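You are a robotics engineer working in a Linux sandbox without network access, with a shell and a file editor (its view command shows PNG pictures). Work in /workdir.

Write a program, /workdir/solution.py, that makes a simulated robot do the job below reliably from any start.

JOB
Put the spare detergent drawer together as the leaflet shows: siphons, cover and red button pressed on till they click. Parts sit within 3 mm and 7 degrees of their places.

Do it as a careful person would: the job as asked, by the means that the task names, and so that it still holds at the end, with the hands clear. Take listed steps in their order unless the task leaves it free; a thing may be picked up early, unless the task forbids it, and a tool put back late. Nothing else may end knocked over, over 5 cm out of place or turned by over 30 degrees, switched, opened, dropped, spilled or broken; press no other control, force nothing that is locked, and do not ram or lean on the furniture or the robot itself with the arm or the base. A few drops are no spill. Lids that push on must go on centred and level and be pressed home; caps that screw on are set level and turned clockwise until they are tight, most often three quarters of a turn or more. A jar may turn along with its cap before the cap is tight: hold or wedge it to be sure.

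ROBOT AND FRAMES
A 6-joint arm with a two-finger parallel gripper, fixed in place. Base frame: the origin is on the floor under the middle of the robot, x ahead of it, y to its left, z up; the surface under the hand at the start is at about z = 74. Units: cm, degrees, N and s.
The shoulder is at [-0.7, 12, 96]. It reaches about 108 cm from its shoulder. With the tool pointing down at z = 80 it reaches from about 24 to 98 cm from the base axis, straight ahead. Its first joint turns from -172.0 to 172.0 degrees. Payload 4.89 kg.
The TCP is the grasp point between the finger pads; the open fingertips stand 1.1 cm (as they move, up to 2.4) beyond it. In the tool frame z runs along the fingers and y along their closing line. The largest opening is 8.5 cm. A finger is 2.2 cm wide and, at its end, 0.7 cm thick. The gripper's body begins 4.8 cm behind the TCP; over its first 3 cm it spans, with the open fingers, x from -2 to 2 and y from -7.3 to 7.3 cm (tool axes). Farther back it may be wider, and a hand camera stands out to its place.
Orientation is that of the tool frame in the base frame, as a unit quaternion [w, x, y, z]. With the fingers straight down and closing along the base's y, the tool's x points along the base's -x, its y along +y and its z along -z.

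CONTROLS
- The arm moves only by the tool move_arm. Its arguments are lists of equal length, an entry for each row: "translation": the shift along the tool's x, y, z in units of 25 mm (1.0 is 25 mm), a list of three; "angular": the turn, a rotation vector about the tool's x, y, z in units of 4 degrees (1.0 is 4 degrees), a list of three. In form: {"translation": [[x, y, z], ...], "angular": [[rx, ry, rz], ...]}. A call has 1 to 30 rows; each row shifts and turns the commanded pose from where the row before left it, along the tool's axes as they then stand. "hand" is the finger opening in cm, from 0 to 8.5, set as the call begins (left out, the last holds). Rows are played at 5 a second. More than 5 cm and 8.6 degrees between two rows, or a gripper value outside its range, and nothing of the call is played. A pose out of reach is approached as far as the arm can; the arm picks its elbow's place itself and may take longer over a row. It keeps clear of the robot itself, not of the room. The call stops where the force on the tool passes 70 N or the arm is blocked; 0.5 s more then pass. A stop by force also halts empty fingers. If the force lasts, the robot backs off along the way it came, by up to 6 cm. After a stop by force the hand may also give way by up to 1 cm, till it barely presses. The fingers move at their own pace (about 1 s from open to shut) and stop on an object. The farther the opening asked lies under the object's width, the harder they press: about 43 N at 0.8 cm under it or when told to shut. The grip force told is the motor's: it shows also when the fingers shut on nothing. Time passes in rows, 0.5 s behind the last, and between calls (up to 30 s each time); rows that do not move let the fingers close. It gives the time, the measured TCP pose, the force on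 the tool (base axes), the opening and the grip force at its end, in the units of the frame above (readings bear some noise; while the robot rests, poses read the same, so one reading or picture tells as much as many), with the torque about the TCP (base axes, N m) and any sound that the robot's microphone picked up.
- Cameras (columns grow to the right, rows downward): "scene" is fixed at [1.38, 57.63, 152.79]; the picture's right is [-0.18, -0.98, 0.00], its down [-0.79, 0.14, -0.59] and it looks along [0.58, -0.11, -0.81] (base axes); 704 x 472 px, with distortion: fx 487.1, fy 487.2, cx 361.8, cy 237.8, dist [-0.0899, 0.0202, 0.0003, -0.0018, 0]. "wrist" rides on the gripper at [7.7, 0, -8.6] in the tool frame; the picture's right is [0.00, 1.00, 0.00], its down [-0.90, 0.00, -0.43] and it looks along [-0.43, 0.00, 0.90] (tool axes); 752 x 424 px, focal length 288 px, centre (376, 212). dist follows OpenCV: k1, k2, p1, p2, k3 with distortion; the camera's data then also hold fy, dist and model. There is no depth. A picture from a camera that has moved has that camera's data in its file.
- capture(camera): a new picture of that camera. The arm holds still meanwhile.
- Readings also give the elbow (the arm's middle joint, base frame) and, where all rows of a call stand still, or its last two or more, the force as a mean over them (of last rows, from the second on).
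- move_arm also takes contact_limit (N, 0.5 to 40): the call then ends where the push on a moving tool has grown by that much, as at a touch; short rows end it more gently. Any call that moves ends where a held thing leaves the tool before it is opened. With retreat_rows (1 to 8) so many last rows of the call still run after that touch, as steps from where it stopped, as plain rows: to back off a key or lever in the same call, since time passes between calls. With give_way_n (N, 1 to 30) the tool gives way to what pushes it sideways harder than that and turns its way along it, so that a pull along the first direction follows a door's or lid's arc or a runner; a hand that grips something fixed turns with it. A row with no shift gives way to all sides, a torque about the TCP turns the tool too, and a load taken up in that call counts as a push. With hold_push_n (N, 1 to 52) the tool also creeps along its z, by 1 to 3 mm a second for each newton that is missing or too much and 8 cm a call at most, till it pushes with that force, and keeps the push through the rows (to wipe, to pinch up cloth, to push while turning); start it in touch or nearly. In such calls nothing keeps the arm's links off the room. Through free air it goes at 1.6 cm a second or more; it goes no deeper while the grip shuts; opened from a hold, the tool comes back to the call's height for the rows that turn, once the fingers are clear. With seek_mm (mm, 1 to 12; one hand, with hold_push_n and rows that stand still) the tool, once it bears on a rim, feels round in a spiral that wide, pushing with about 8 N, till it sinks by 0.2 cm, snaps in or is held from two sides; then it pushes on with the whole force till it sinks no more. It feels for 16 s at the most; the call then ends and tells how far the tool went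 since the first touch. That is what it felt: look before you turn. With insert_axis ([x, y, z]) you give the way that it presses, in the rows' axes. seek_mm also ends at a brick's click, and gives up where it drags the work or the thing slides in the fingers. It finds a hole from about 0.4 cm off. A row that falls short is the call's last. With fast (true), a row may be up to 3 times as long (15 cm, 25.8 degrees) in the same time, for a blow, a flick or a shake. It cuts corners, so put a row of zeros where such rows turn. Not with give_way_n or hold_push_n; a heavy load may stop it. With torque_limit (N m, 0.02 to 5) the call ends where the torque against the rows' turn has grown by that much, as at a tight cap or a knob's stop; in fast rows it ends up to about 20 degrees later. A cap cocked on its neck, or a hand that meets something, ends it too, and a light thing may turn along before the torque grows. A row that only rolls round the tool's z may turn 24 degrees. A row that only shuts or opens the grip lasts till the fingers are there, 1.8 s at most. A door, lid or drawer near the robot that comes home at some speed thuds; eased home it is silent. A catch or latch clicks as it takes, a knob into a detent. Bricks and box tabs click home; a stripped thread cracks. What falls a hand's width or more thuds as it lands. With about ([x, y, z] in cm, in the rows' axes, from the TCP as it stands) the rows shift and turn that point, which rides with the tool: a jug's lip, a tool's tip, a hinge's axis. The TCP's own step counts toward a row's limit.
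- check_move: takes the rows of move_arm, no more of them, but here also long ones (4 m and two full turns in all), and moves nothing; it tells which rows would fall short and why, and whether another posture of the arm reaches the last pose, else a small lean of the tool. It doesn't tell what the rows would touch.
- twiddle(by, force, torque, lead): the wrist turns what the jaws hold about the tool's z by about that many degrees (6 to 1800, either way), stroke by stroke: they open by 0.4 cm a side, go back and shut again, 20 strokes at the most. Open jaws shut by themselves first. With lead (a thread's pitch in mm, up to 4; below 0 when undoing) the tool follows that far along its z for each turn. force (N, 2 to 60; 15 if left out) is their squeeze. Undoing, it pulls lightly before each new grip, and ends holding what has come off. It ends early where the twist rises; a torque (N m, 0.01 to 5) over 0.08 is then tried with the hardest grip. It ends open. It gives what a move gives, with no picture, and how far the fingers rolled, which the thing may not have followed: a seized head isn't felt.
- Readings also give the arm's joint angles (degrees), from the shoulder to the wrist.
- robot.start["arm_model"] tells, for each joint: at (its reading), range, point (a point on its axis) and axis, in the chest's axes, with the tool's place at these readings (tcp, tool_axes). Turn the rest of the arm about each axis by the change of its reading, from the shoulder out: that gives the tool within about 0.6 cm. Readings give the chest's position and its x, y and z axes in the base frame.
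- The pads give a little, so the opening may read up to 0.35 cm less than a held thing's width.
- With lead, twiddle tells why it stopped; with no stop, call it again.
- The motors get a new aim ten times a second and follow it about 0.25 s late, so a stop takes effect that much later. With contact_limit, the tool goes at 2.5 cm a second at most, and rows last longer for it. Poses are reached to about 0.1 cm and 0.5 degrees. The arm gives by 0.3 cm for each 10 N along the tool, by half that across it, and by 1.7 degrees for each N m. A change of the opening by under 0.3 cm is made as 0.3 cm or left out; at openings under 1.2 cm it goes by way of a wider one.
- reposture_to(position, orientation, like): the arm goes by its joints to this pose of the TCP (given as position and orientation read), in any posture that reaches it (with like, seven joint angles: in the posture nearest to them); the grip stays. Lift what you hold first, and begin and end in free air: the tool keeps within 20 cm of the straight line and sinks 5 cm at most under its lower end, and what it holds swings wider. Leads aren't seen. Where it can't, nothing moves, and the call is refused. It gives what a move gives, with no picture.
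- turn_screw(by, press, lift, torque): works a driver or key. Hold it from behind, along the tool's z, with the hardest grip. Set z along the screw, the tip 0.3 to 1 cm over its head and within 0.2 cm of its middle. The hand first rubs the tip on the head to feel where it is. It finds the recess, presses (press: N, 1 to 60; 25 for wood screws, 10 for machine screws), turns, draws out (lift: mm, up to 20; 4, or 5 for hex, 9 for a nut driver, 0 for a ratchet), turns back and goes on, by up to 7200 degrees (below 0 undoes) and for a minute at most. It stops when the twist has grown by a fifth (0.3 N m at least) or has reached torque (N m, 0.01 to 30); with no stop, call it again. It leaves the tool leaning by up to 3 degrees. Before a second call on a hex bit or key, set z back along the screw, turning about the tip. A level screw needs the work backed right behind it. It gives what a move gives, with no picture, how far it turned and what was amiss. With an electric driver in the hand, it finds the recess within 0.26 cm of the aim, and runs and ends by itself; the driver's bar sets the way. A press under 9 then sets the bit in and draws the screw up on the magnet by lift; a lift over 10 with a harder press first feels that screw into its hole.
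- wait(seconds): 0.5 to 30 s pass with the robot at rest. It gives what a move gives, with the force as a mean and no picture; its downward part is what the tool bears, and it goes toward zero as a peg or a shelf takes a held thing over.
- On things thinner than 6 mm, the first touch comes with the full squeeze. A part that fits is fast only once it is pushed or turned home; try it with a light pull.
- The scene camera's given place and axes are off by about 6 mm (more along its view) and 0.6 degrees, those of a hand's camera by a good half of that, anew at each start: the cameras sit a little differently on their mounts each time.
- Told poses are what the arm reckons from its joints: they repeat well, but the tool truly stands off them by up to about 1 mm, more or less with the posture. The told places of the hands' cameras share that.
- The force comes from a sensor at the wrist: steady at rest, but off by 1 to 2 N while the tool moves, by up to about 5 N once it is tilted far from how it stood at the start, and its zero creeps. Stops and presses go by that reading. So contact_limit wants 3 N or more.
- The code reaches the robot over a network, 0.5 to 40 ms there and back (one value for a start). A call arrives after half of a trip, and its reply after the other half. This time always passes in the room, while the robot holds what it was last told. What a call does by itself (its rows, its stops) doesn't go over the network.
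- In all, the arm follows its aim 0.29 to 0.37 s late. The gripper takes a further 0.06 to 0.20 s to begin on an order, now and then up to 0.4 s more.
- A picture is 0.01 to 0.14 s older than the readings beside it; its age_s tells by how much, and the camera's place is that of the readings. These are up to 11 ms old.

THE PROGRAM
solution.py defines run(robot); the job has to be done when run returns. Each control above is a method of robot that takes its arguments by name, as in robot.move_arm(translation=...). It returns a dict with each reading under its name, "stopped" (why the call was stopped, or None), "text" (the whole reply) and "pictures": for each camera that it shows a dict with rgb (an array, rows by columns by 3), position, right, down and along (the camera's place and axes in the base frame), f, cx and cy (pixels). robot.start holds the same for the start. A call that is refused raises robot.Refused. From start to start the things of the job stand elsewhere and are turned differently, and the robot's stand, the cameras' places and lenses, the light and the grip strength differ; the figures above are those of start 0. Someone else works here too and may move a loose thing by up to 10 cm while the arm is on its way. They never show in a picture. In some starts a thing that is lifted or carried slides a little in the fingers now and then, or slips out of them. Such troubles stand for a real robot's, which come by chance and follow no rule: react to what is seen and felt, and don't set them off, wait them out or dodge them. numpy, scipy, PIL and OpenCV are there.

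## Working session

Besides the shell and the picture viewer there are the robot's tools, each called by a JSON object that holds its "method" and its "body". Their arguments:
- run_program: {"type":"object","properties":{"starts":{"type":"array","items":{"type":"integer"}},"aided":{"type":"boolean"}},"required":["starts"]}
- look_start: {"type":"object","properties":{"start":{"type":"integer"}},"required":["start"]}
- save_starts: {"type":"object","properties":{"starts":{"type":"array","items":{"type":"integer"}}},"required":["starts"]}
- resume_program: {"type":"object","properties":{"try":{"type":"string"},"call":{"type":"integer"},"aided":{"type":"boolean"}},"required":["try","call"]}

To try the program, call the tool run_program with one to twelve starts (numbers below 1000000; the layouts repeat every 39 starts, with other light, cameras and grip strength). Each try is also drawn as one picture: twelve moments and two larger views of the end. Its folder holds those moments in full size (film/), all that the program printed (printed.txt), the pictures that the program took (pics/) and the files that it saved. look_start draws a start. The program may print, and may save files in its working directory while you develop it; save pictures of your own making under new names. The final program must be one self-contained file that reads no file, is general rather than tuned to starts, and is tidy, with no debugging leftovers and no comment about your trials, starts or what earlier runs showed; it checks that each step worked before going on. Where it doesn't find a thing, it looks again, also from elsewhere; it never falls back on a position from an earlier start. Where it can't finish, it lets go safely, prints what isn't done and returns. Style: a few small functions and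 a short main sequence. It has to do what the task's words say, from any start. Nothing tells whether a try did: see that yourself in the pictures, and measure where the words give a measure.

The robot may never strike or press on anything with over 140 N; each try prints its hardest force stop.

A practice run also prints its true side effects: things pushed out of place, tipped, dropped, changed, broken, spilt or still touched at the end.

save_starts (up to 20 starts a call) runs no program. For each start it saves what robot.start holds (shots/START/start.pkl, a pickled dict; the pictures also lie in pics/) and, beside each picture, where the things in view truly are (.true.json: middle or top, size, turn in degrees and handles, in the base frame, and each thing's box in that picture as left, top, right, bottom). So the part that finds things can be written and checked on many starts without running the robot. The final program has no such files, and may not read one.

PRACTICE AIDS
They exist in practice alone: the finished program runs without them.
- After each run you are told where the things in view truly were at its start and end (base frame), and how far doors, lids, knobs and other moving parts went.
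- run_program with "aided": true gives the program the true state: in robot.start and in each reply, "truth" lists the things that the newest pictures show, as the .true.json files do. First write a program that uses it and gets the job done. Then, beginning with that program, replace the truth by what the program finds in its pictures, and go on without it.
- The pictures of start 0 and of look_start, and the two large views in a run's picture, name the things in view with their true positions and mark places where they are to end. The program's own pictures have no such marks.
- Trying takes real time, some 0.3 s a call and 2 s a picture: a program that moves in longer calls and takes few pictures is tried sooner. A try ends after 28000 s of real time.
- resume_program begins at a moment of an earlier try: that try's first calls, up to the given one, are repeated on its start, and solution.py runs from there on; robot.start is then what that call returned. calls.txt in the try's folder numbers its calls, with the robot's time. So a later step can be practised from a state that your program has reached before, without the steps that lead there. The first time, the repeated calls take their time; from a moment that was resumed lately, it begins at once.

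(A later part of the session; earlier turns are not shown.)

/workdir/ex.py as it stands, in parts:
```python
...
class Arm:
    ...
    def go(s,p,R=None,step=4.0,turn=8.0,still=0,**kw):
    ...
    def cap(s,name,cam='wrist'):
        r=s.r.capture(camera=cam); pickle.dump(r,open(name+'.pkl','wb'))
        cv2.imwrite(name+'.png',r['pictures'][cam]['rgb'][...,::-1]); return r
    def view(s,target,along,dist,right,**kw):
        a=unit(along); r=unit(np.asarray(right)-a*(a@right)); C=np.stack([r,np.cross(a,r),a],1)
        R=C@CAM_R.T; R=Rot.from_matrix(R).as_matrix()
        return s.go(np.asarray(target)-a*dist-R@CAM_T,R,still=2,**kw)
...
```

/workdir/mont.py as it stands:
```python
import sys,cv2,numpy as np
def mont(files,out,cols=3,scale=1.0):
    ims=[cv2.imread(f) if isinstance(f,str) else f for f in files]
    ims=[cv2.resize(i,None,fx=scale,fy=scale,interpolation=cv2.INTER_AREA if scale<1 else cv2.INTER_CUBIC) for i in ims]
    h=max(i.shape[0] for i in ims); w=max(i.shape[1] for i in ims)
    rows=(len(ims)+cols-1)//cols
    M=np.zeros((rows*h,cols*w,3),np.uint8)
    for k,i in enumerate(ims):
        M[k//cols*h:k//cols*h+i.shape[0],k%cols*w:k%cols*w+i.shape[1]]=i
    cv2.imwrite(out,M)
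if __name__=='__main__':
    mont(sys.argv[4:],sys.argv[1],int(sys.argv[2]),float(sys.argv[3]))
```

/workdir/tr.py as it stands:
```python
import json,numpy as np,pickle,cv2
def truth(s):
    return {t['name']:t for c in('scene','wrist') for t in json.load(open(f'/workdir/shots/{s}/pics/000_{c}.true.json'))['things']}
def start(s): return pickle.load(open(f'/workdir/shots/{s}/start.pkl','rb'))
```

View /workdir/tmp/c.png

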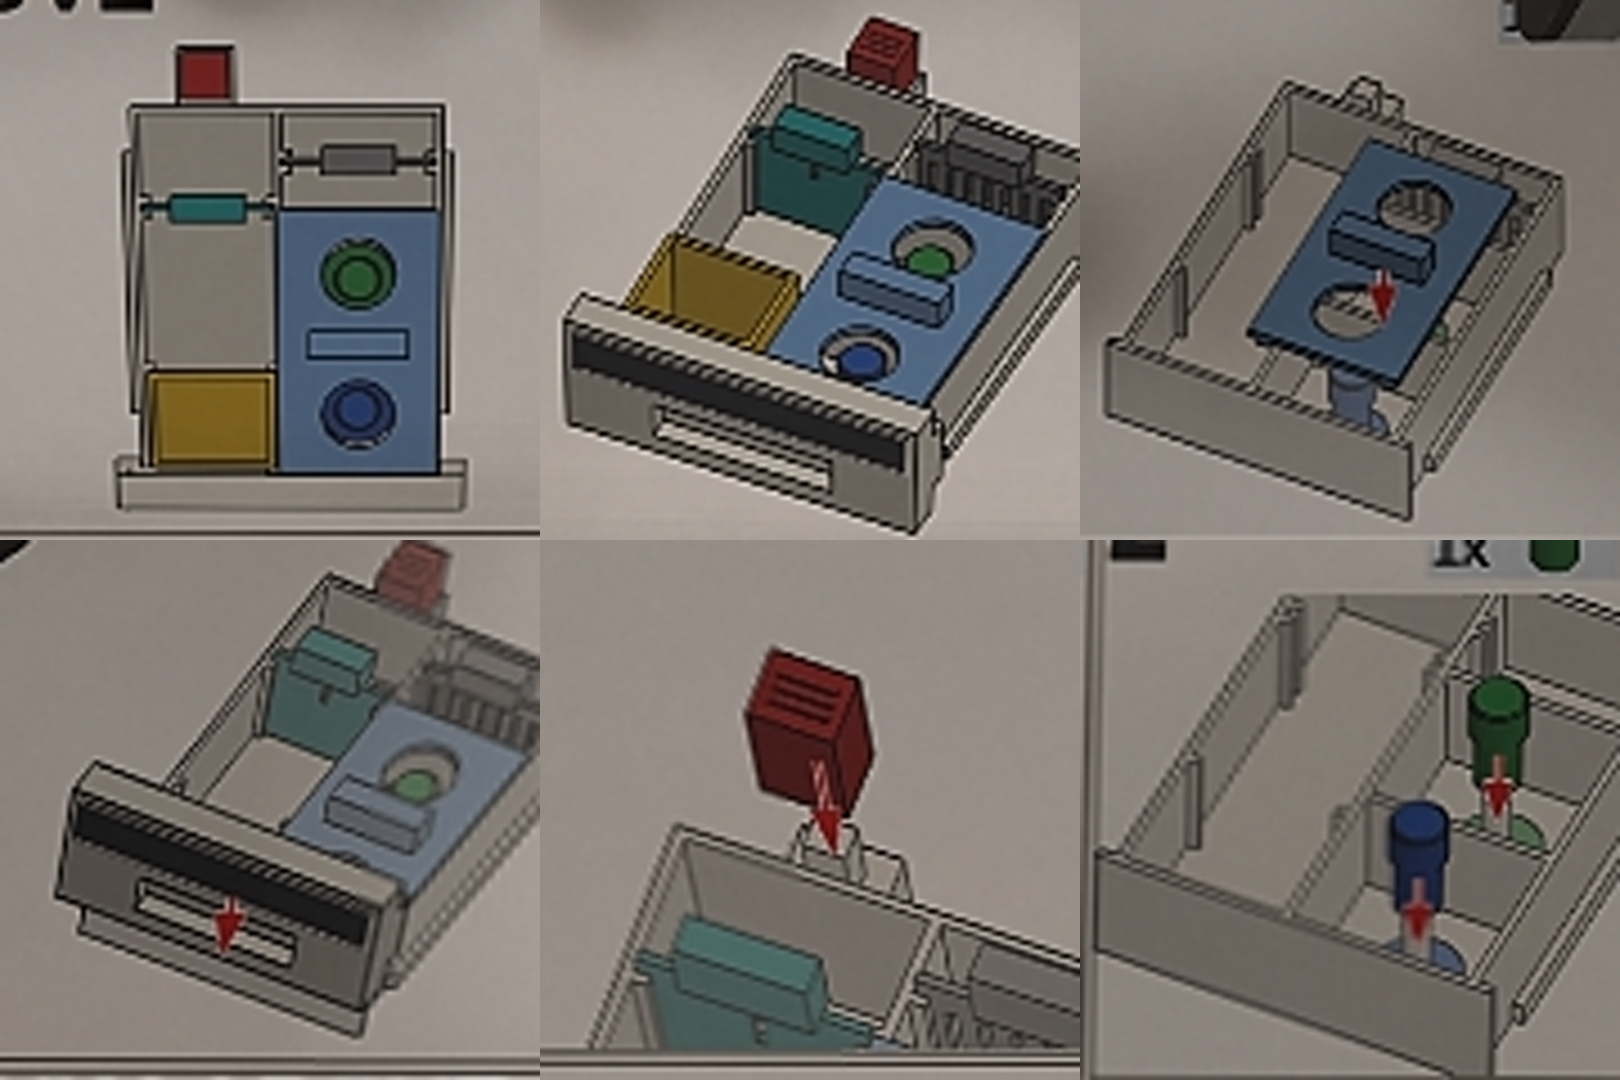

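View /workdir/tmp/b.png

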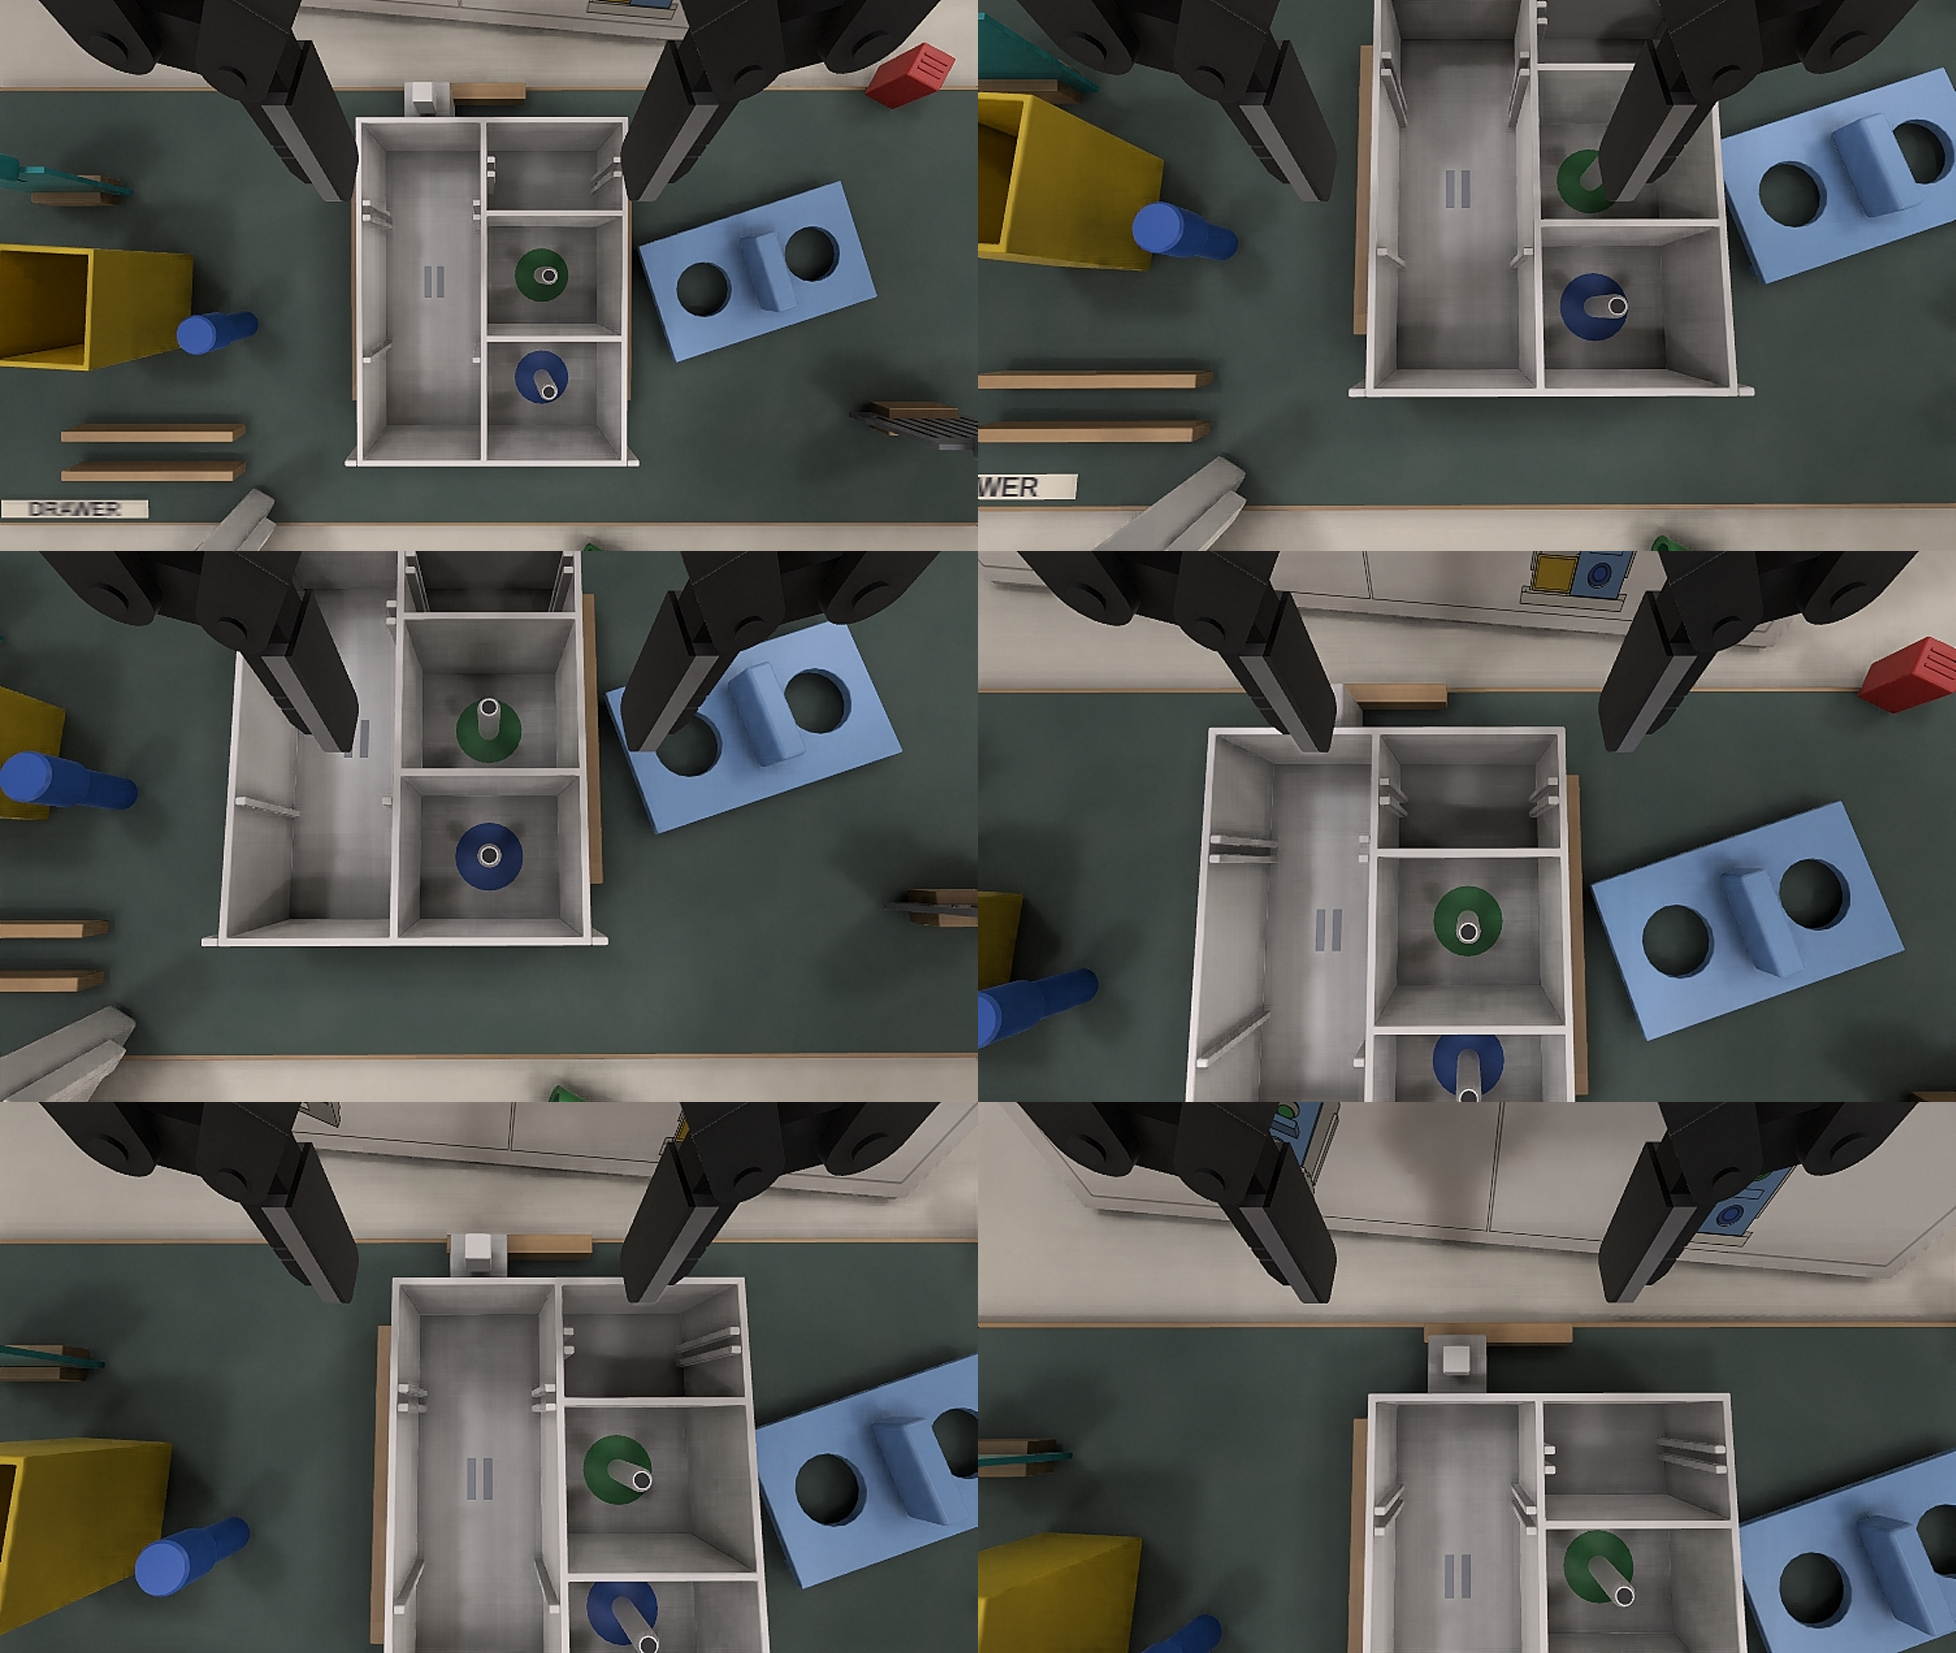

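```bash
cd /workdir; python3 - <<'E'
from tr import *
U=np.array([1,-1])/2**.5;V=np.array([1,1])/2**.5
import collections
D=collections.defaultdict(list)
for s in range(39):
    T=truth(s); d=start(s); w=d['pictures']['wrist']
    g=np.array(T['teal liquid gate']['centre'][:2]); b=g+24.5*U-7.1*V
    for n,t in T.items():
        c=np.array(t['centre'][:2]); D[n].append([np.hypot(c[0]-6,c[1]),(c-b)@U,(c-b)@V])
    D['board'].append([np.hypot(b[0]-6,b[1]),b[0],b[1]])
    if s%4==0: print(s,w['f'],w['cx'],w['cy'],w.get('dist'),w['rgb'].shape,d['pictures']['scene']['f'],d['pictures']['scene']['rgb'].shape,d['chest position'],d['orientation'],d['joint angles'])
for n,v in D.items(): print(n,np.round(np.min(v,0),1),np.round(np.max(v,0),1))
for s in (2,4,5,30): print(s,[(n,t['centre'],t['yaw']) for n,t in truth(s).items()])
E
cat > solution.py <<'E'
import sys,os
sys.path.insert(0,'/workdir')
from ex import *
def run(robot):
    a=Arm(robot)
    T={t['name']:t for t in robot.start['truth']}
    def orbit(name,c,views):
        c=np.array(c,float)
        for k,(yaw,lean,dist) in enumerate(views):
            h=np.array([np.cos(np.radians(45+yaw)),np.sin(np.radians(45+yaw)),0]); r=np.cross(Z,h)
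            al=-Z*np.cos(np.radians(lean))+h*np.sin(np.radians(lean))
            if k==0: a.go([a.p[0],a.p[1],max(a.p[2],90)])
            a.view(c+0.8*(h*np.cos(np.radians(lean))+Z*np.sin(np.radians(lean))),al,dist,r); a.cap(f'{name}{k}')
    g=np.array(T['teal liquid gate']['centre']); tub=g+24.4*U-4.6*V; tub[2]=79
    n=len([1 for t in T.values()])
    p=T['drawer front panel']
    if p['tilt']==0:
        orbit('tub',tub,[(-120,15,22),(-90,20,20),(-45,25,22),(0,5,20),(0,35,24),(45,25,22),(90,20,20),(120,15,22),(0,55,22)])
        orbit('stem',tub-2*U+8.5*V,[(-80,45,18),(0,20,16),(80,45,18)])
        for nm,key in (('gate','teal liquid gate'),('grille','grey powder grille'),('cover','pale blue siphon cover'),('insert','yellow gel insert')):
            orbit(nm,T[key]['centre'],[(-80,30,18),(-30,50,17),(0,10,18),(30,60,17),(80,30,18)])
        orbit('panel',p['centre'],[(0,60,18),(0,5,19),(60,40,20),(-60,40,20),(-100,20,20),(-130,35,19)])
    else:
        y=(p['yaw']+45+90)%180-90
        orbit('panel',p['centre'],[(y-90,35,18),(y-45,45,18),(y,5,15.5),(y,50,16),(y+45,45,18),(y+90,35,18)])
        for nm,key in (('blue','blue siphon'),('red','red release button')):
            orbit(nm,T[key]['centre'],[(-110,35,16),(-55,35,16),(0,5,15),(0,45,16),(55,35,16),(110,35,16)])
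E
```

```text
0 288.0 376.0 212.0 None (424, 752, 3) 487.1 (472, 704, 3) [0.0, -0.0, 96.02] [0.0, 0.0, 1.0, 0.001] [29.2, 11.5, 0.0, 91.7, 103.2, 89.9, 29.2]
4 288.0 376.0 212.0 None (424, 752, 3) 520.7 (472, 704, 3) [0.0, 0.01, 95.98] [0.0, 0.0, 1.0, 0.0] [53.7, 9.6, 0.0, 86.4, 96.0, 90.0, 53.7]
8 288.0 376.0 212.0 None (424, 752, 3) 558.2 (472, 704, 3) [-0.01, -0.0, 96.0] [0.0, 0.0, 1.0, 0.0] [27.6, 8.4, 0.0, 87.6, 96.0, 90.0, 27.6]
12 288.0 376.0 212.0 None (424, 752, 3) 592.0 (472, 704, 3) [-0.0, 0.01, 96.0] [0.0, 0.0, 1.0, 0.0] [41.0, 5.7, 0.0, 98.8, 104.6, 90.0, 41.0]
16 288.0 376.0 212.0 None (424, 752, 3) 592.0 (472, 704, 3) [0.0, -0.01, 96.01] [0.0, 0.0, 1.0, 0.001] [13.3, 3.4, 0.0, 107.9, 111.3, 89.9, 13.4]
20 288.0 376.0 212.0 None (424, 752, 3) 574.2 (472, 704, 3) [0.0, -0.01, 96.02] [0.0, 0.0, 1.0, 0.0] [64.5, 11.3, 0.0, 92.6, 103.9, 90.0, 64.5]
24 288.0 376.0 212.0 None (424, 752, 3) 528.6 (472, 704, 3) [0.0, -0.0, 95.97] [0.0, -0.001, 1.0, 0.0] [-3.6, 1.3, 0.0, 106.4, 107.7, 90.0, -3.7]
28 288.0 376.0 212.0 None (424, 752, 3) 469.6 (472, 704, 3) [0.01, -0.0, 95.99] [-0.001, 0.0, 1.0, -0.001] [39.2, 1.4, 0.0, 102.5, 103.8, 90.0, 39.1]
32 288.0 376.0 212.0 None (424, 752, 3) 592.0 (472, 704, 3) [0.01, -0.01, 96.01] [0.0, -0.001, 1.0, 0.0] [86.3, 18.8, 0.0, 87.8, 106.6, 90.0, 86.3]
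36 288.0 376.0 212.0 None (424, 752, 3) 497.6 (472, 704, 3) [0.0, -0.0, 96.01] [0.0, 0.0, 1.0, 0.0] [39.6, 0.3, 0.0, 99.9, 100.2, 90.0, 39.6]
teal liquid gate [ 72.  -24.5   7.1] [ 88.6 -24.5   7.1]
grey powder grille [67.5 24.9 -6.5] [85.5 25.1 -6.2]
yellow gel insert [ 68.4 -21.6  -1.7] [ 89.8 -11.6  10.1]
drawer front panel [ 46.1 -27.6 -23.2] [71.9  7.2 -8. ]
blue siphon [ 60.8 -27.5  -3.9] [92.2 13.5 16. ]
green siphon [ 53.3 -13.2 -19.2] [76.5 25.2 -7.5]
pale blue siphon cover [68.3 13.4 -2.1] [92.1 22.   9.1]
red release button [71.4 10.1 -5.9] [97.  34.3 16.4]
detergent drawer tub [71.7 -0.   2.4] [84.   0.1  2.5]
drawer work board [69.2 -0.  -0. ] [81.7  0.   0. ]
drawer leaflet [96.6 -1.  27.3] [96.6 -1.  27.3]
board [65.  54.8 35. ] [81.7 76.  52.7]
2 [('teal liquid gate', [46.0, 68.0, 78.0], -45.0), ('grey powder grille', [71.5, 23.4, 78.0], -45.0), ('yellow gel insert', [54.4, 63.8, 78.0], 114.0), ('drawer front panel', [28.3, 47.8, 75.2], 148.0), ('blue siphon', [46.3, 62.8, 76.0], 15.0), ('green siphon', [50.2, 36.3, 76.0], 38.0), ('pale blue siphon cover', [73.2, 37.1, 76.3], -45.0), ('red release button', [92.3, 31.2, 75.0], -118.0), ('detergent drawer tub', [60.1, 47.3, 77.4], -45.0), ('drawer work board', [58.3, 45.6, 75.1], -45.0)]
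4 [('teal liquid gate', [49.6, 71.5, 78.0], -45.0), ('grey powder grille', [75.0, 26.9, 78.0], -45.0), ('yellow gel insert', [54.9, 60.9, 78.0], -19.0), ('drawer front panel', [32.1, 52.1, 75.2], -38.0), ('blue siphon', [51.8, 55.4, 76.0], -130.0), ('green siphon', [67.2, 29.1, 76.0], 122.0), ('pale blue siphon cover', [75.9, 39.0, 76.3], -154.0), ('red release button', [68.4, 34.8, 76.3], -171.0)]
5 [('teal liquid gate', [42.5, 71.5, 78.0], -45.0), ('grey powder grille', [68.0, 26.9, 78.0], -45.0), ('yellow gel insert', [41.9, 63.1, 78.0], -59.0), ('drawer front panel', [34.9, 57.6, 78.4], -45.0), ('blue siphon', [53.5, 62.9, 76.0], 110.0), ('green siphon', [52.6, 30.7, 75.5], -99.0), ('pale blue siphon cover', [65.0, 39.5, 76.3], 151.0), ('red release button', [76.1, 32.2, 76.3], 8.0), ('detergent drawer tub', [56.5, 50.9, 77.4], -45.0), ('drawer work board', [54.8, 49.1, 75.1], -45.0)]
30 [('teal liquid gate', [56.6, 57.4, 78.0], -45.0), ('grey powder grille', [82.1, 12.8, 78.0], -45.0), ('yellow gel insert', [64.8, 49.6, 78.0], -164.0), ('drawer front panel', [39.8, 36.1, 75.8], -19.0), ('blue siphon', [63.4, 56.8, 76.0], -150.0), ('green siphon', [51.1, 31.0, 74.9], -13.0), ('pale blue siphon cover', [83.8, 26.5, 76.3], -45.0), ('red release button', [98.8, 28.3, 75.0], -2.0), ('detergent drawer tub', [70.7, 36.8, 77.4], -45.0), ('drawer work board', [68.9, 35.0, 75.1], -45.0)]
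```

{"method": "run_program", "body": {"starts": [15,2,4], "aided": true}}

```text
start 15: the program ran to its end; ended at 120 s after 83 calls; force stops 0; side effects: none; picture: runs/005_start15/film.png
truly, at the start (base frame, cm): teal liquid gate middle [46.0, 68.0, 78.0], turned -45.0 degrees; grey powder grille middle [71.5, 23.4, 78.0], turned -45.0 degrees; yellow gel insert middle [52.5, 58.9, 78.0], turned -54.0 degrees; drawer front panel middle [38.5, 54.0, 78.4], turned -45.0 degrees; blue siphon middle [72.2, 45.0, 76.0], turned -180.0 degrees; green siphon middle [59.8, 20.8, 74.9], turned -99.0 degrees; pale blue siphon cover middle [73.2, 37.1, 76.3], turned -45.0 degrees; red release button middle [84.1, 30.3, 76.3], turned -55.0 degrees
truly, at the end (base frame, cm): teal liquid gate middle [46.0, 68.0, 78.0], turned -45.0 degrees; grey powder grille middle [71.5, 23.4, 78.0], turned -45.0 degrees; yellow gel insert middle [52.5, 58.9, 78.0], turned -54.0 degrees; drawer front panel middle [38.5, 54.0, 78.4], turned -45.0 degrees; blue siphon middle [72.2, 45.0, 76.0], turned -180.0 degrees; green siphon middle [59.8, 20.8, 74.9], turned -99.0 degrees; pale blue siphon cover middle [73.2, 37.1, 76.3], turned -45.0 degrees; red release button middle [84.1, 30.3, 76.3], turned -55.0 degrees; detergent drawer tub middle [60.1, 47.3, 77.4], turned -45.0 degrees; drawer work board middle [58.3, 45.6, 75.1], turned -45.0 degrees; drawer leaflet middle [78.0, 62.8, 87.3], turned -44.0 degrees
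52 0.0 
go [45.2  65.   84.47] -> [45.21 65.03 84.49] rot err 0.33 F [1.7, -0.6, 0.9] gap 8.52 0.1 
go [45.97 68.04 86.02] -> [45.93 68.05 85.99] rot err 0.10 F [-0.4, 0.2, -0.4] gap 8.52 0.0 
go [45.93 68.05 90.  ] -> [45.97 68.06 89.98] rot err 0.00 F [0.2, 0.6, -0.1] gap 8.52 0.1 
go [71.54 23.37 86.02] -> [71.57 23.35 85.85] rot err 0.45 F [-0.7, 0.9, 0.2] gap 8.52 0.1 
go [69.63 22.9  84.91] -> [69.68 22.92 84.95] rot err 0.33 F [0.0, 0.4, 2.3] gap 8.52 0.0 
go [73.47 25.37 85.52] -> [73.43 25.38 85.52] rot err 0.34 F [-1.1, 0.5, -1.1] gap 8.52 0.1 
go [70.7  20.4  84.47] -> [70.81 20.4  84.54] rot err 0.42 F [1.2, -0.7, 1.5] gap 8.52 0.0 
go [71.47 23.44 86.02] -> [71.39 23.43 86.03] rot err 0.15 F [0.4, -0.2, -0.2] gap 8.52 0.1 
go [71.39 23.43 90.  ] -> [71.37 23.44 89.94] rot err 0.05 F [1.1, -0.2, -0.3] gap 8.52 0.1 
go [73.24 37.07 84.32] -> [73.27 37.1  84.32] rot err 0.31 F [-0.4, 0.5, 0.1] gap 8.52 0.1 
go [71.33 36.6  83.21] -> [71.37 36.55 83.26] rot err 0.33 F [0.8, 0.1, 1.4] gap 8.52 0.0 
go [75.17 39.07 83.82] -> [75.18 39.06 83.82] rot err 0.37 F [0.0, 0.3, -1.5] gap 8.52 0.0 
go [72.4  34.1  82.77] -> [72.37 34.11 82.74] rot err 0.22 F [1.0, -0.8, 1.6] gap 8.52 0.0 
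go [73.17 37.14 84.32] -> [73.21 37.14 84.32] rot err 0.16 F [0.4, -0.8, -0.5] gap 8.52 0.0 
go [73.21 37.14 90.  ] -> [73.2  37.13 90.03] rot err 0.19 F [0.2, 0.0, -0.6] gap 8.52 0.1 
go [52.54 58.87 86.02] -> [52.47 58.8  86.04] rot err 0.40 F [-0.1, 0.6, -0.1] gap 8.52 0.0 
go [50.63 58.4  84.91] -> [50.58 58.34 84.89] rot err 0.26 F [0.2, 0.0, 1.8] gap 8.52 0.1 
go [54.47 60.87 85.52] -> [54.45 60.87 85.5 ] rot err 0.37 F [-0.1, 0.4, -0.9] gap 8.52 0.1 
go [51.7  55.9  84.47] -> [51.74 55.98 84.44] rot err 0.41 F [1.1, -0.8, 1.4] gap 8.52 0.0 
go [52.47 58.94 86.02] -> [52.47 58.85 86.03] rot err 0.16 F [-0.1, 0.2, -0.1] gap 8.52 0.0 
go [52.47 58.85 90.  ] -> [52.48 58.91 90.04] rot err 0.05 F [0.1, -0.1, -0.3] gap 8.52 0.1 
go [35.69 51.19 85.37] -> [35.71 51.12 85.36] rot err 0.30 F [1.1, -0.8, 2.7] gap 8.52 0.1 
go [40.86 56.36 86.65] -> [40.85 56.34 86.64] rot err 0.37 F [-0.3, 0.3, -1.3] gap 8.52 0.2 
go [39.18 51.46 87.84] -> [39.19 51.5  87.8 ] rot err 0.45 F [0.4, -0.2, 0.0] gap 8.52 0.0 
go [35.96 54.68 87.84] -> [35.96 54.68 87.89] rot err 0.27 F [-0.5, 0.6, 1.0] gap 8.52 0.1 
go [38.93 53.38 88.17] -> [38.9  53.44 88.11] rot err 0.22 F [0.1, 0.3, -0.1] gap 8.52 0.1 
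go [38.39 55.22 87.21] -> [38.45 55.18 87.25] rot err 0.21 F [-0.3, 0.2, -0.1] gap 8.52 0.0

start 2: the program ran to its end; ended at 48 s after 39 calls; force stops 0; side effects: none; picture: runs/005_start2/film.png
truly, at the start (base frame, cm): teal liquid gate middle [46.0, 68.0, 78.0], turned -45.0 degrees; grey powder grille middle [71.5, 23.4, 78.0], turned -45.0 degrees; yellow gel insert middle [54.4, 63.8, 78.0], turned 114.0 degrees; drawer front panel middle [28.3, 47.8, 75.2], turned 148.0 degrees; blue siphon middle [46.3, 62.8, 76.0], turned 15.0 degrees; green siphon middle [50.2, 36.3, 76.0], turned 38.0 degrees; pale blue siphon cover middle [73.2, 37.1, 76.3], turned -45.0 degrees; red release button middle [92.3, 31.2, 75.0], turned -118.0 degrees; detergent drawer tub middle [60.1, 47.3, 77.4], turned -45.0 degrees; drawer work board middle [58.3, 45.6, 75.1], turned -45.0 degrees
truly, at the end (base frame, cm): teal liquid gate middle [46.1, 68.0, 78.0], turned -45.0 degrees; grey powder grille middle [71.5, 23.4, 78.0], turned -45.0 degrees; yellow gel insert middle [54.4, 63.7, 78.0], turned 114.0 degrees; drawer front panel middle [28.3, 47.8, 75.2], turned 148.0 degrees; blue siphon middle [46.4, 62.6, 76.0], turned -60.0 degrees; green siphon middle [50.4, 36.1, 76.0], turned -38.0 degrees; pale blue siphon cover middle [73.2, 37.1, 76.3], turned -45.0 degrees; red release button middle [92.3, 31.2, 75.0], turned -118.0 degrees; detergent drawer tub middle [60.1, 47.3, 77.4], turned -45.0 degrees; drawer work board middle [58.3, 45.6, 75.1], turned -45.0 degrees; drawer leaflet middle [74.9, 66.2, 87.3], turned -44.0 degrees
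go [ 53.41  17.13 104.47] -> [ 53.42  17.13 104.47] rot err 0.00 F [0.2, 0.1, -0.1] gap 8.51 0.0 
go [27.74 48.15 83.19] -> [27.73 48.17 83.18] rot err 0.25 F [1.9, -0.2, 0.1] gap 8.51 0.1 
go [26.32 47.34 82.96] -> [26.38 47.33 82.98] rot err 0.40 F [1.8, 1.1, 0.9] gap 8.51 0.1 
go [30.23 50.89 79.96] -> [30.15 50.86 79.98] rot err 0.33 F [-0.9, -0.1, -0.1] gap 8.51 0.1 
go [27.68 46.81 81.47] -> [27.71 46.87 81.42] rot err 0.13 F [1.7, 0.7, -0.3] gap 8.51 0.0 
go [28.76 45.82 82.96] -> [28.77 45.78 83.03] rot err 0.25 F [0.2, 0.2, -0.7] gap 8.51 0.1 
go [28.86 47.45 83.19] -> [28.78 47.43 83.21] rot err 0.33 F [-0.7, 0.2, 0.4] gap 8.51 0.1 
go [28.78 47.43 90.  ] -> [28.79 47.42 89.95] rot err 0.00 F [-0.5, -0.1, -1.5] gap 8.51 0.1 
go [46.51 62.35 82.36] -> [37.86 55.17 86.11] rot err 72.00 F [-0.8, -0.3, -0.8] gap 8.51 0.1 
go [46.79 62.71 82.36] -> [37.77 55.21 86.1 ] rot err 126.98 F [-0.6, 0.2, -0.7] gap 8.51 0.0 
go [48.91 65.41 80.26] -> [48.75 65.43 80.84] rot err 1.18 F [-11.0, -6.7, 11.4] gap 8.61 1.8 
go [45.86 62.36 82.34] -> [46.02 62.45 81.8 ] rot err 1.09 F [1.9, 1.6, -0.1] gap 8.51 0.0 
go [46.21 63.29 82.36] -> [46.19 63.3  82.4 ] rot err 0.29 F [0.4, 0.1, -0.3] gap 8.51 0.2 
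go [45.85 63.01 82.36] -> [45.85 63.03 82.33] rot err 0.19 F [0.0, -0.5, -1.1] gap 8.51 0.0 
go [45.85 63.03 90.  ] -> [45.84 63.01 90.03] rot err 0.00 F [-0.5, 0.6, -1.2] gap 8.51 0.1 
go [92.51 30.75 81.36] -> [63.31 51.11 86.84] rot err 88.31 F [-0.3, 0.6, -0.3] gap 8.51 0.1 
go [92.79 31.11 81.36] -> [63.28 51.14 86.85] rot err 143.30 F [-0.3, 0.6, -0.2] gap 8.51 0.0 
go [94.91 33.81 79.26] -> [81.59 41.02 82.4 ] rot err 68.04 F [-0.3, 0.5, 0.9] gap 8.51 0.0 
go [91.86 30.76 81.34] -> [91.87 30.82 81.34] rot err 0.42 F [1.0, 1.6, 0.4] gap 8.51 0.2 
go [92.21 31.69 81.36] -> [92.28 31.79 81.31] rot err 0.18 F [0.7, -0.1, 0.0] gap 8.51 0.1 
go [91.85 31.41 81.36] -> [91.92 31.57 81.24] rot err 35.26 F [1.0, 0.8, 0.1] gap 8.51 0.1

start 4: the program ran to its end; ended at 50 s after 39 calls; force stops 0; side effects: none; picture: runs/005_start4/film.png
truly, at the start (base frame, cm): teal liquid gate middle [49.6, 71.5, 78.0], turned -45.0 degrees; grey powder grille middle [75.0, 26.9, 78.0], turned -45.0 degrees; yellow gel insert middle [54.9, 60.9, 78.0], turned -19.0 degrees; drawer front panel middle [32.1, 52.1, 75.2], turned -38.0 degrees; blue siphon middle [51.8, 55.4, 76.0], turned -130.0 degrees; green siphon middle [67.2, 29.1, 76.0], turned 122.0 degrees; pale blue siphon cover middle [75.9, 39.0, 76.3], turned -154.0 degrees; red release button middle [68.4, 34.8, 76.3], turned -171.0 degrees
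truly, at the end (base frame, cm): teal liquid gate middle [49.6, 71.5, 78.0], turned -45.0 degrees; grey powder grille middle [75.0, 26.9, 78.0], turned -45.0 degrees; yellow gel insert middle [56.4, 61.4, 78.0], turned -44.0 degrees; drawer front panel middle [32.1, 52.1, 75.2], turned -38.0 degrees; blue siphon middle [51.6, 55.6, 76.0], turned 154.0 degrees; green siphon middle [67.0, 29.0, 76.0], turned -163.0 degrees; pale blue siphon cover middle [77.9, 33.9, 76.3], turned -154.0 degrees; red release button middle [68.4, 34.8, 76.3], turned -171.0 degrees; detergent drawer tub middle [63.6, 50.9, 77.4], turned -45.0 degrees; drawer work board middle [61.9, 49.1, 75.1], turned -45.0 degrees; drawer leaflet middle [77.5, 73.7, 87.3], turned -43.0 degrees
go [ 28.38  53.16 109.6 ] -> [ 28.38  53.15 109.6 ] rot err 0.00 F [0.0, 0.1, 0.1] gap 8.51 0.0 
go [31.58 52.5  83.19] -> [31.59 52.48 83.18] rot err 0.21 F [0.4, -0.1, -0.1] gap 8.51 0.1 
go [30.08 51.85 82.96] -> [30.07 51.88 82.98] rot err 0.39 F [0.5, 0.2, -1.1] gap 8.51 0.2 
go [34.35 54.97 79.96] -> [34.33 54.9  79.96] rot err 0.13 F [0.5, -0.2, 0.0] gap 8.51 0.0 
go [31.38 51.18 81.47] -> [31.39 51.28 81.47] rot err 0.30 F [-0.5, -0.6, -1.1] gap 8.51 0.2 
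go [32.35 50.08 82.96] -> [32.33 50.06 82.96] rot err 0.22 F [0.2, -0.7, -0.6] gap 8.51 0.1 
go [32.62 51.7  83.19] -> [32.6  51.65 83.18] rot err 0.24 F [0.1, -0.6, 0.4] gap 8.51 0.0 
go [32.6  51.65 90.  ] -> [32.64 51.67 89.99] rot err 0.00 F [-0.1, -0.1, -0.3] gap 8.51 0.1 
go [52.01 54.95 82.36] -> [42.35 53.44 86.13] rot err 76.08 F [0.3, -0.4, 0.0] gap 8.51 0.0 
go [52.29 55.31 82.36] -> [42.35 53.44 86.14] rot err 131.18 F [0.2, 0.0, 0.1] gap 8.51 0.0 
go [54.41 58.01 80.26] -> [54.4  58.15 80.33] rot err 0.45 F [0.5, 0.0, 2.0] gap 8.51 0.1 
go [51.36 54.96 82.34] -> [51.36 54.9  82.24] rot err 0.19 F [0.4, -0.3, -0.8] gap 8.51 0.0 
go [51.71 55.89 82.36] -> [51.8  55.86 82.34] rot err 0.40 F [0.2, -0.4, -0.1] gap 8.51 0.1 
go [51.35 55.61 82.36] -> [51.31 55.62 82.36] rot err 0.22 F [0.1, -0.3, -0.3] gap 8.51 0.0 
go [51.31 55.62 90.  ] -> [51.35 55.65 90.05] rot err 0.17 F [0.2, -0.2, -0.3] gap 8.51 0.2 
go [68.61 34.35 82.66] -> [57.67 47.77 87.28] rot err 88.05 F [1.0, -0.3, -0.2] gap 8.51 0.1 
go [68.89 34.71 82.66] -> [57.66 47.79 87.28] rot err 143.18 F [1.0, -0.2, 0.0] gap 8.51 0.1 
go [71.01 37.41 80.56] -> [71.13 37.51 80.46] rot err 0.22 F [0.6, 0.0, 0.3] gap 8.51 0.1 
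go [67.96 34.36 82.64] -> [67.95 34.35 82.64] rot err 0.32 F [0.2, -0.1, -1.4] gap 8.51 0.1 
go [68.31 35.29 82.66] -> [68.32 35.21 82.7 ] rot err 0.33 F [0.2, -0.2, -0.1] gap 8.51 0.0 
go [67.95 35.01 82.66] -> [67.95 35.03 82.62] rot err 0.13 F [0.5, -0.2, 0.5] gap 8.51 0.1
```

```bash
cd /workdir; python3 - <<'E'
import cv2,sys
from mont import mont
R=lambda r,f:cv2.imread(f'runs/{r}/{f}.png')[::-1,::-1][60:400,130:622].copy()
mont([R('005_start15',f'panel{i}') for i in (0,1,2,5)]+[R('005_start2',f'panel{i}') for i in (0,1,2,3)]+[R('005_start4',f'panel{i}') for i in (0,1,2,3)],'tmp/a.png',4,1.0)
E
```

```text
(no output)
```

View /workdir/tmp/a.png

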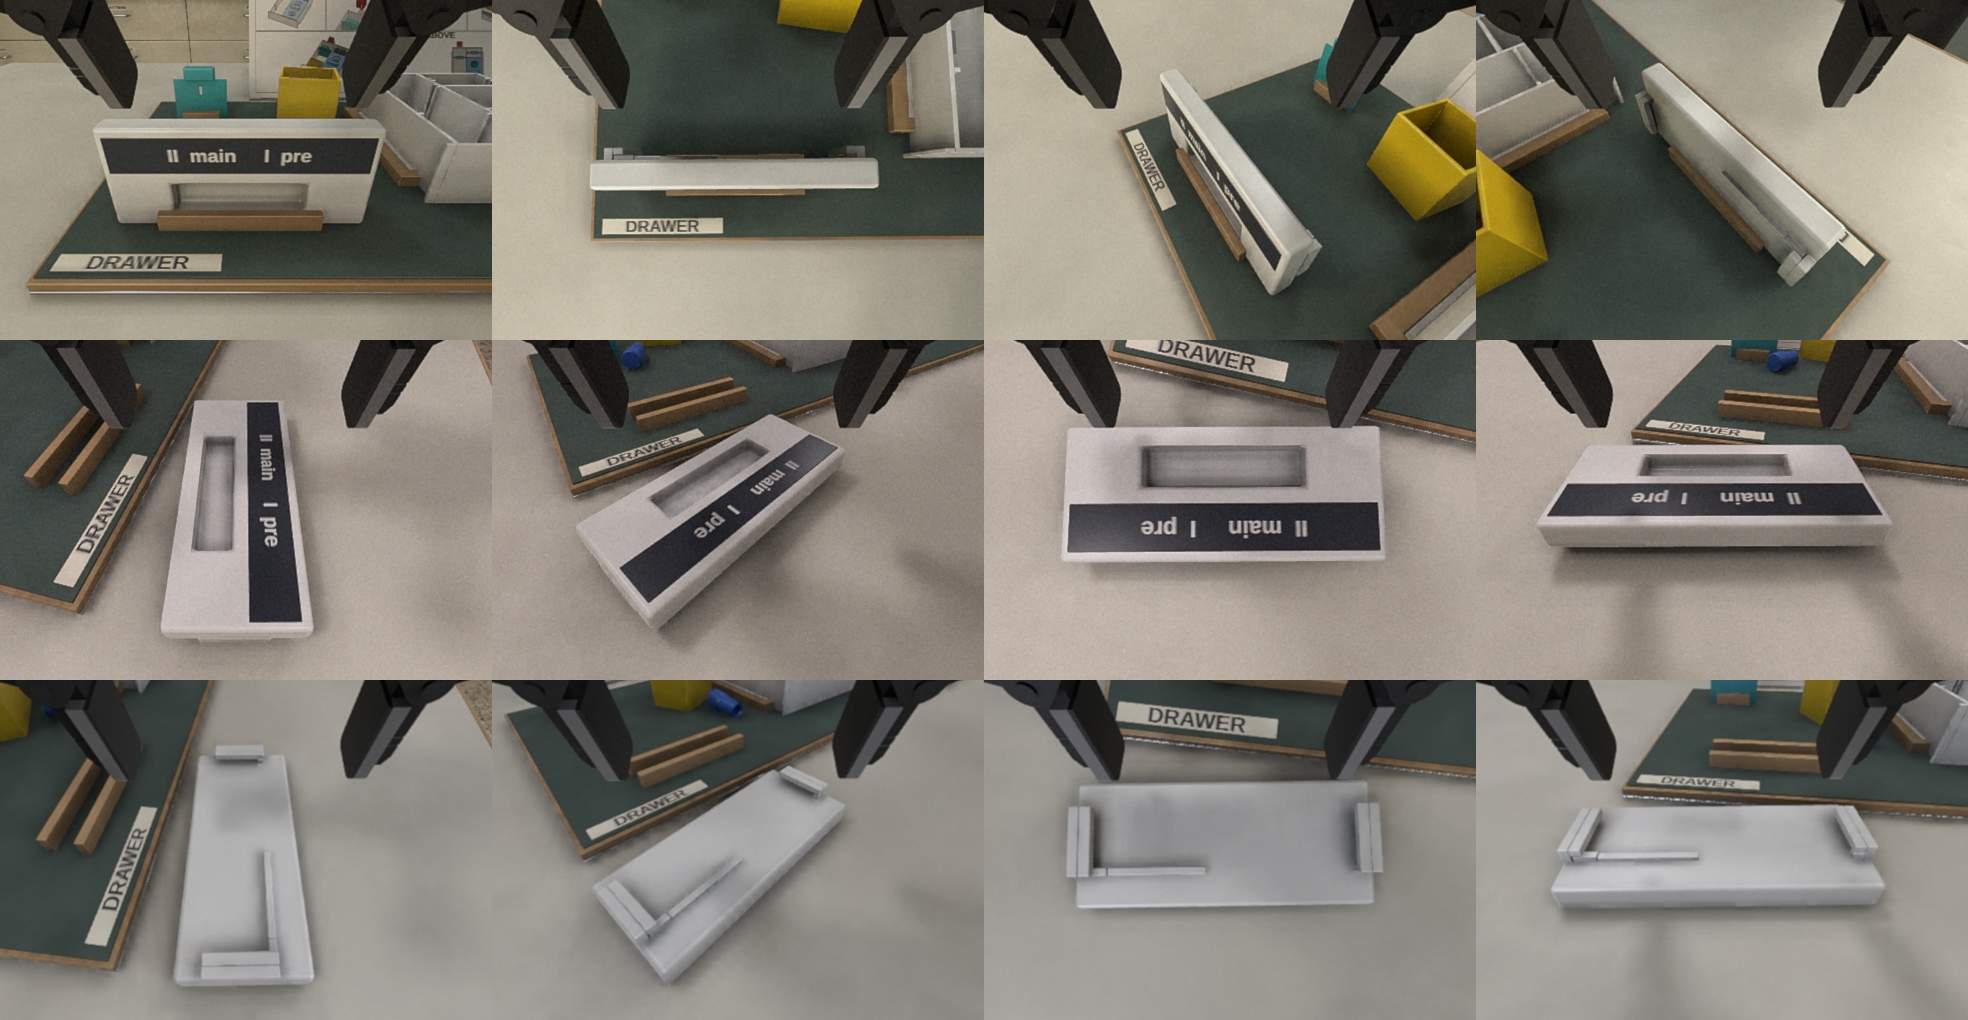

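```bash
cd /workdir; python3 - <<'E'
import cv2,sys
from mont import mont
R=lambda r,f:cv2.imread(f'runs/{r}/{f}.png')[::-1,::-1][120:330,256:496].copy()
r='005_start15'
mont([R(r,f'{n}{i}') for n in ('gate','grille','cover','insert') for i in range(5)],'tmp/a.png',5,1.6)
S=lambda r,f:cv2.imread(f'runs/{r}/{f}.png')[::-1,::-1][165:285,316:436].copy()
mont([S(r,f'stem{i}') for i in range(3)]+[S('005_start2',f'red{i}') for i in (3,4,5)]+[S('005_start4',f'blue{i}') for i in (2,3,4,5)]+[S('005_start4',f'red{i}') for i in (2,3)],'tmp/b.png',6,2.7)
E
```

```text
(no output)
```

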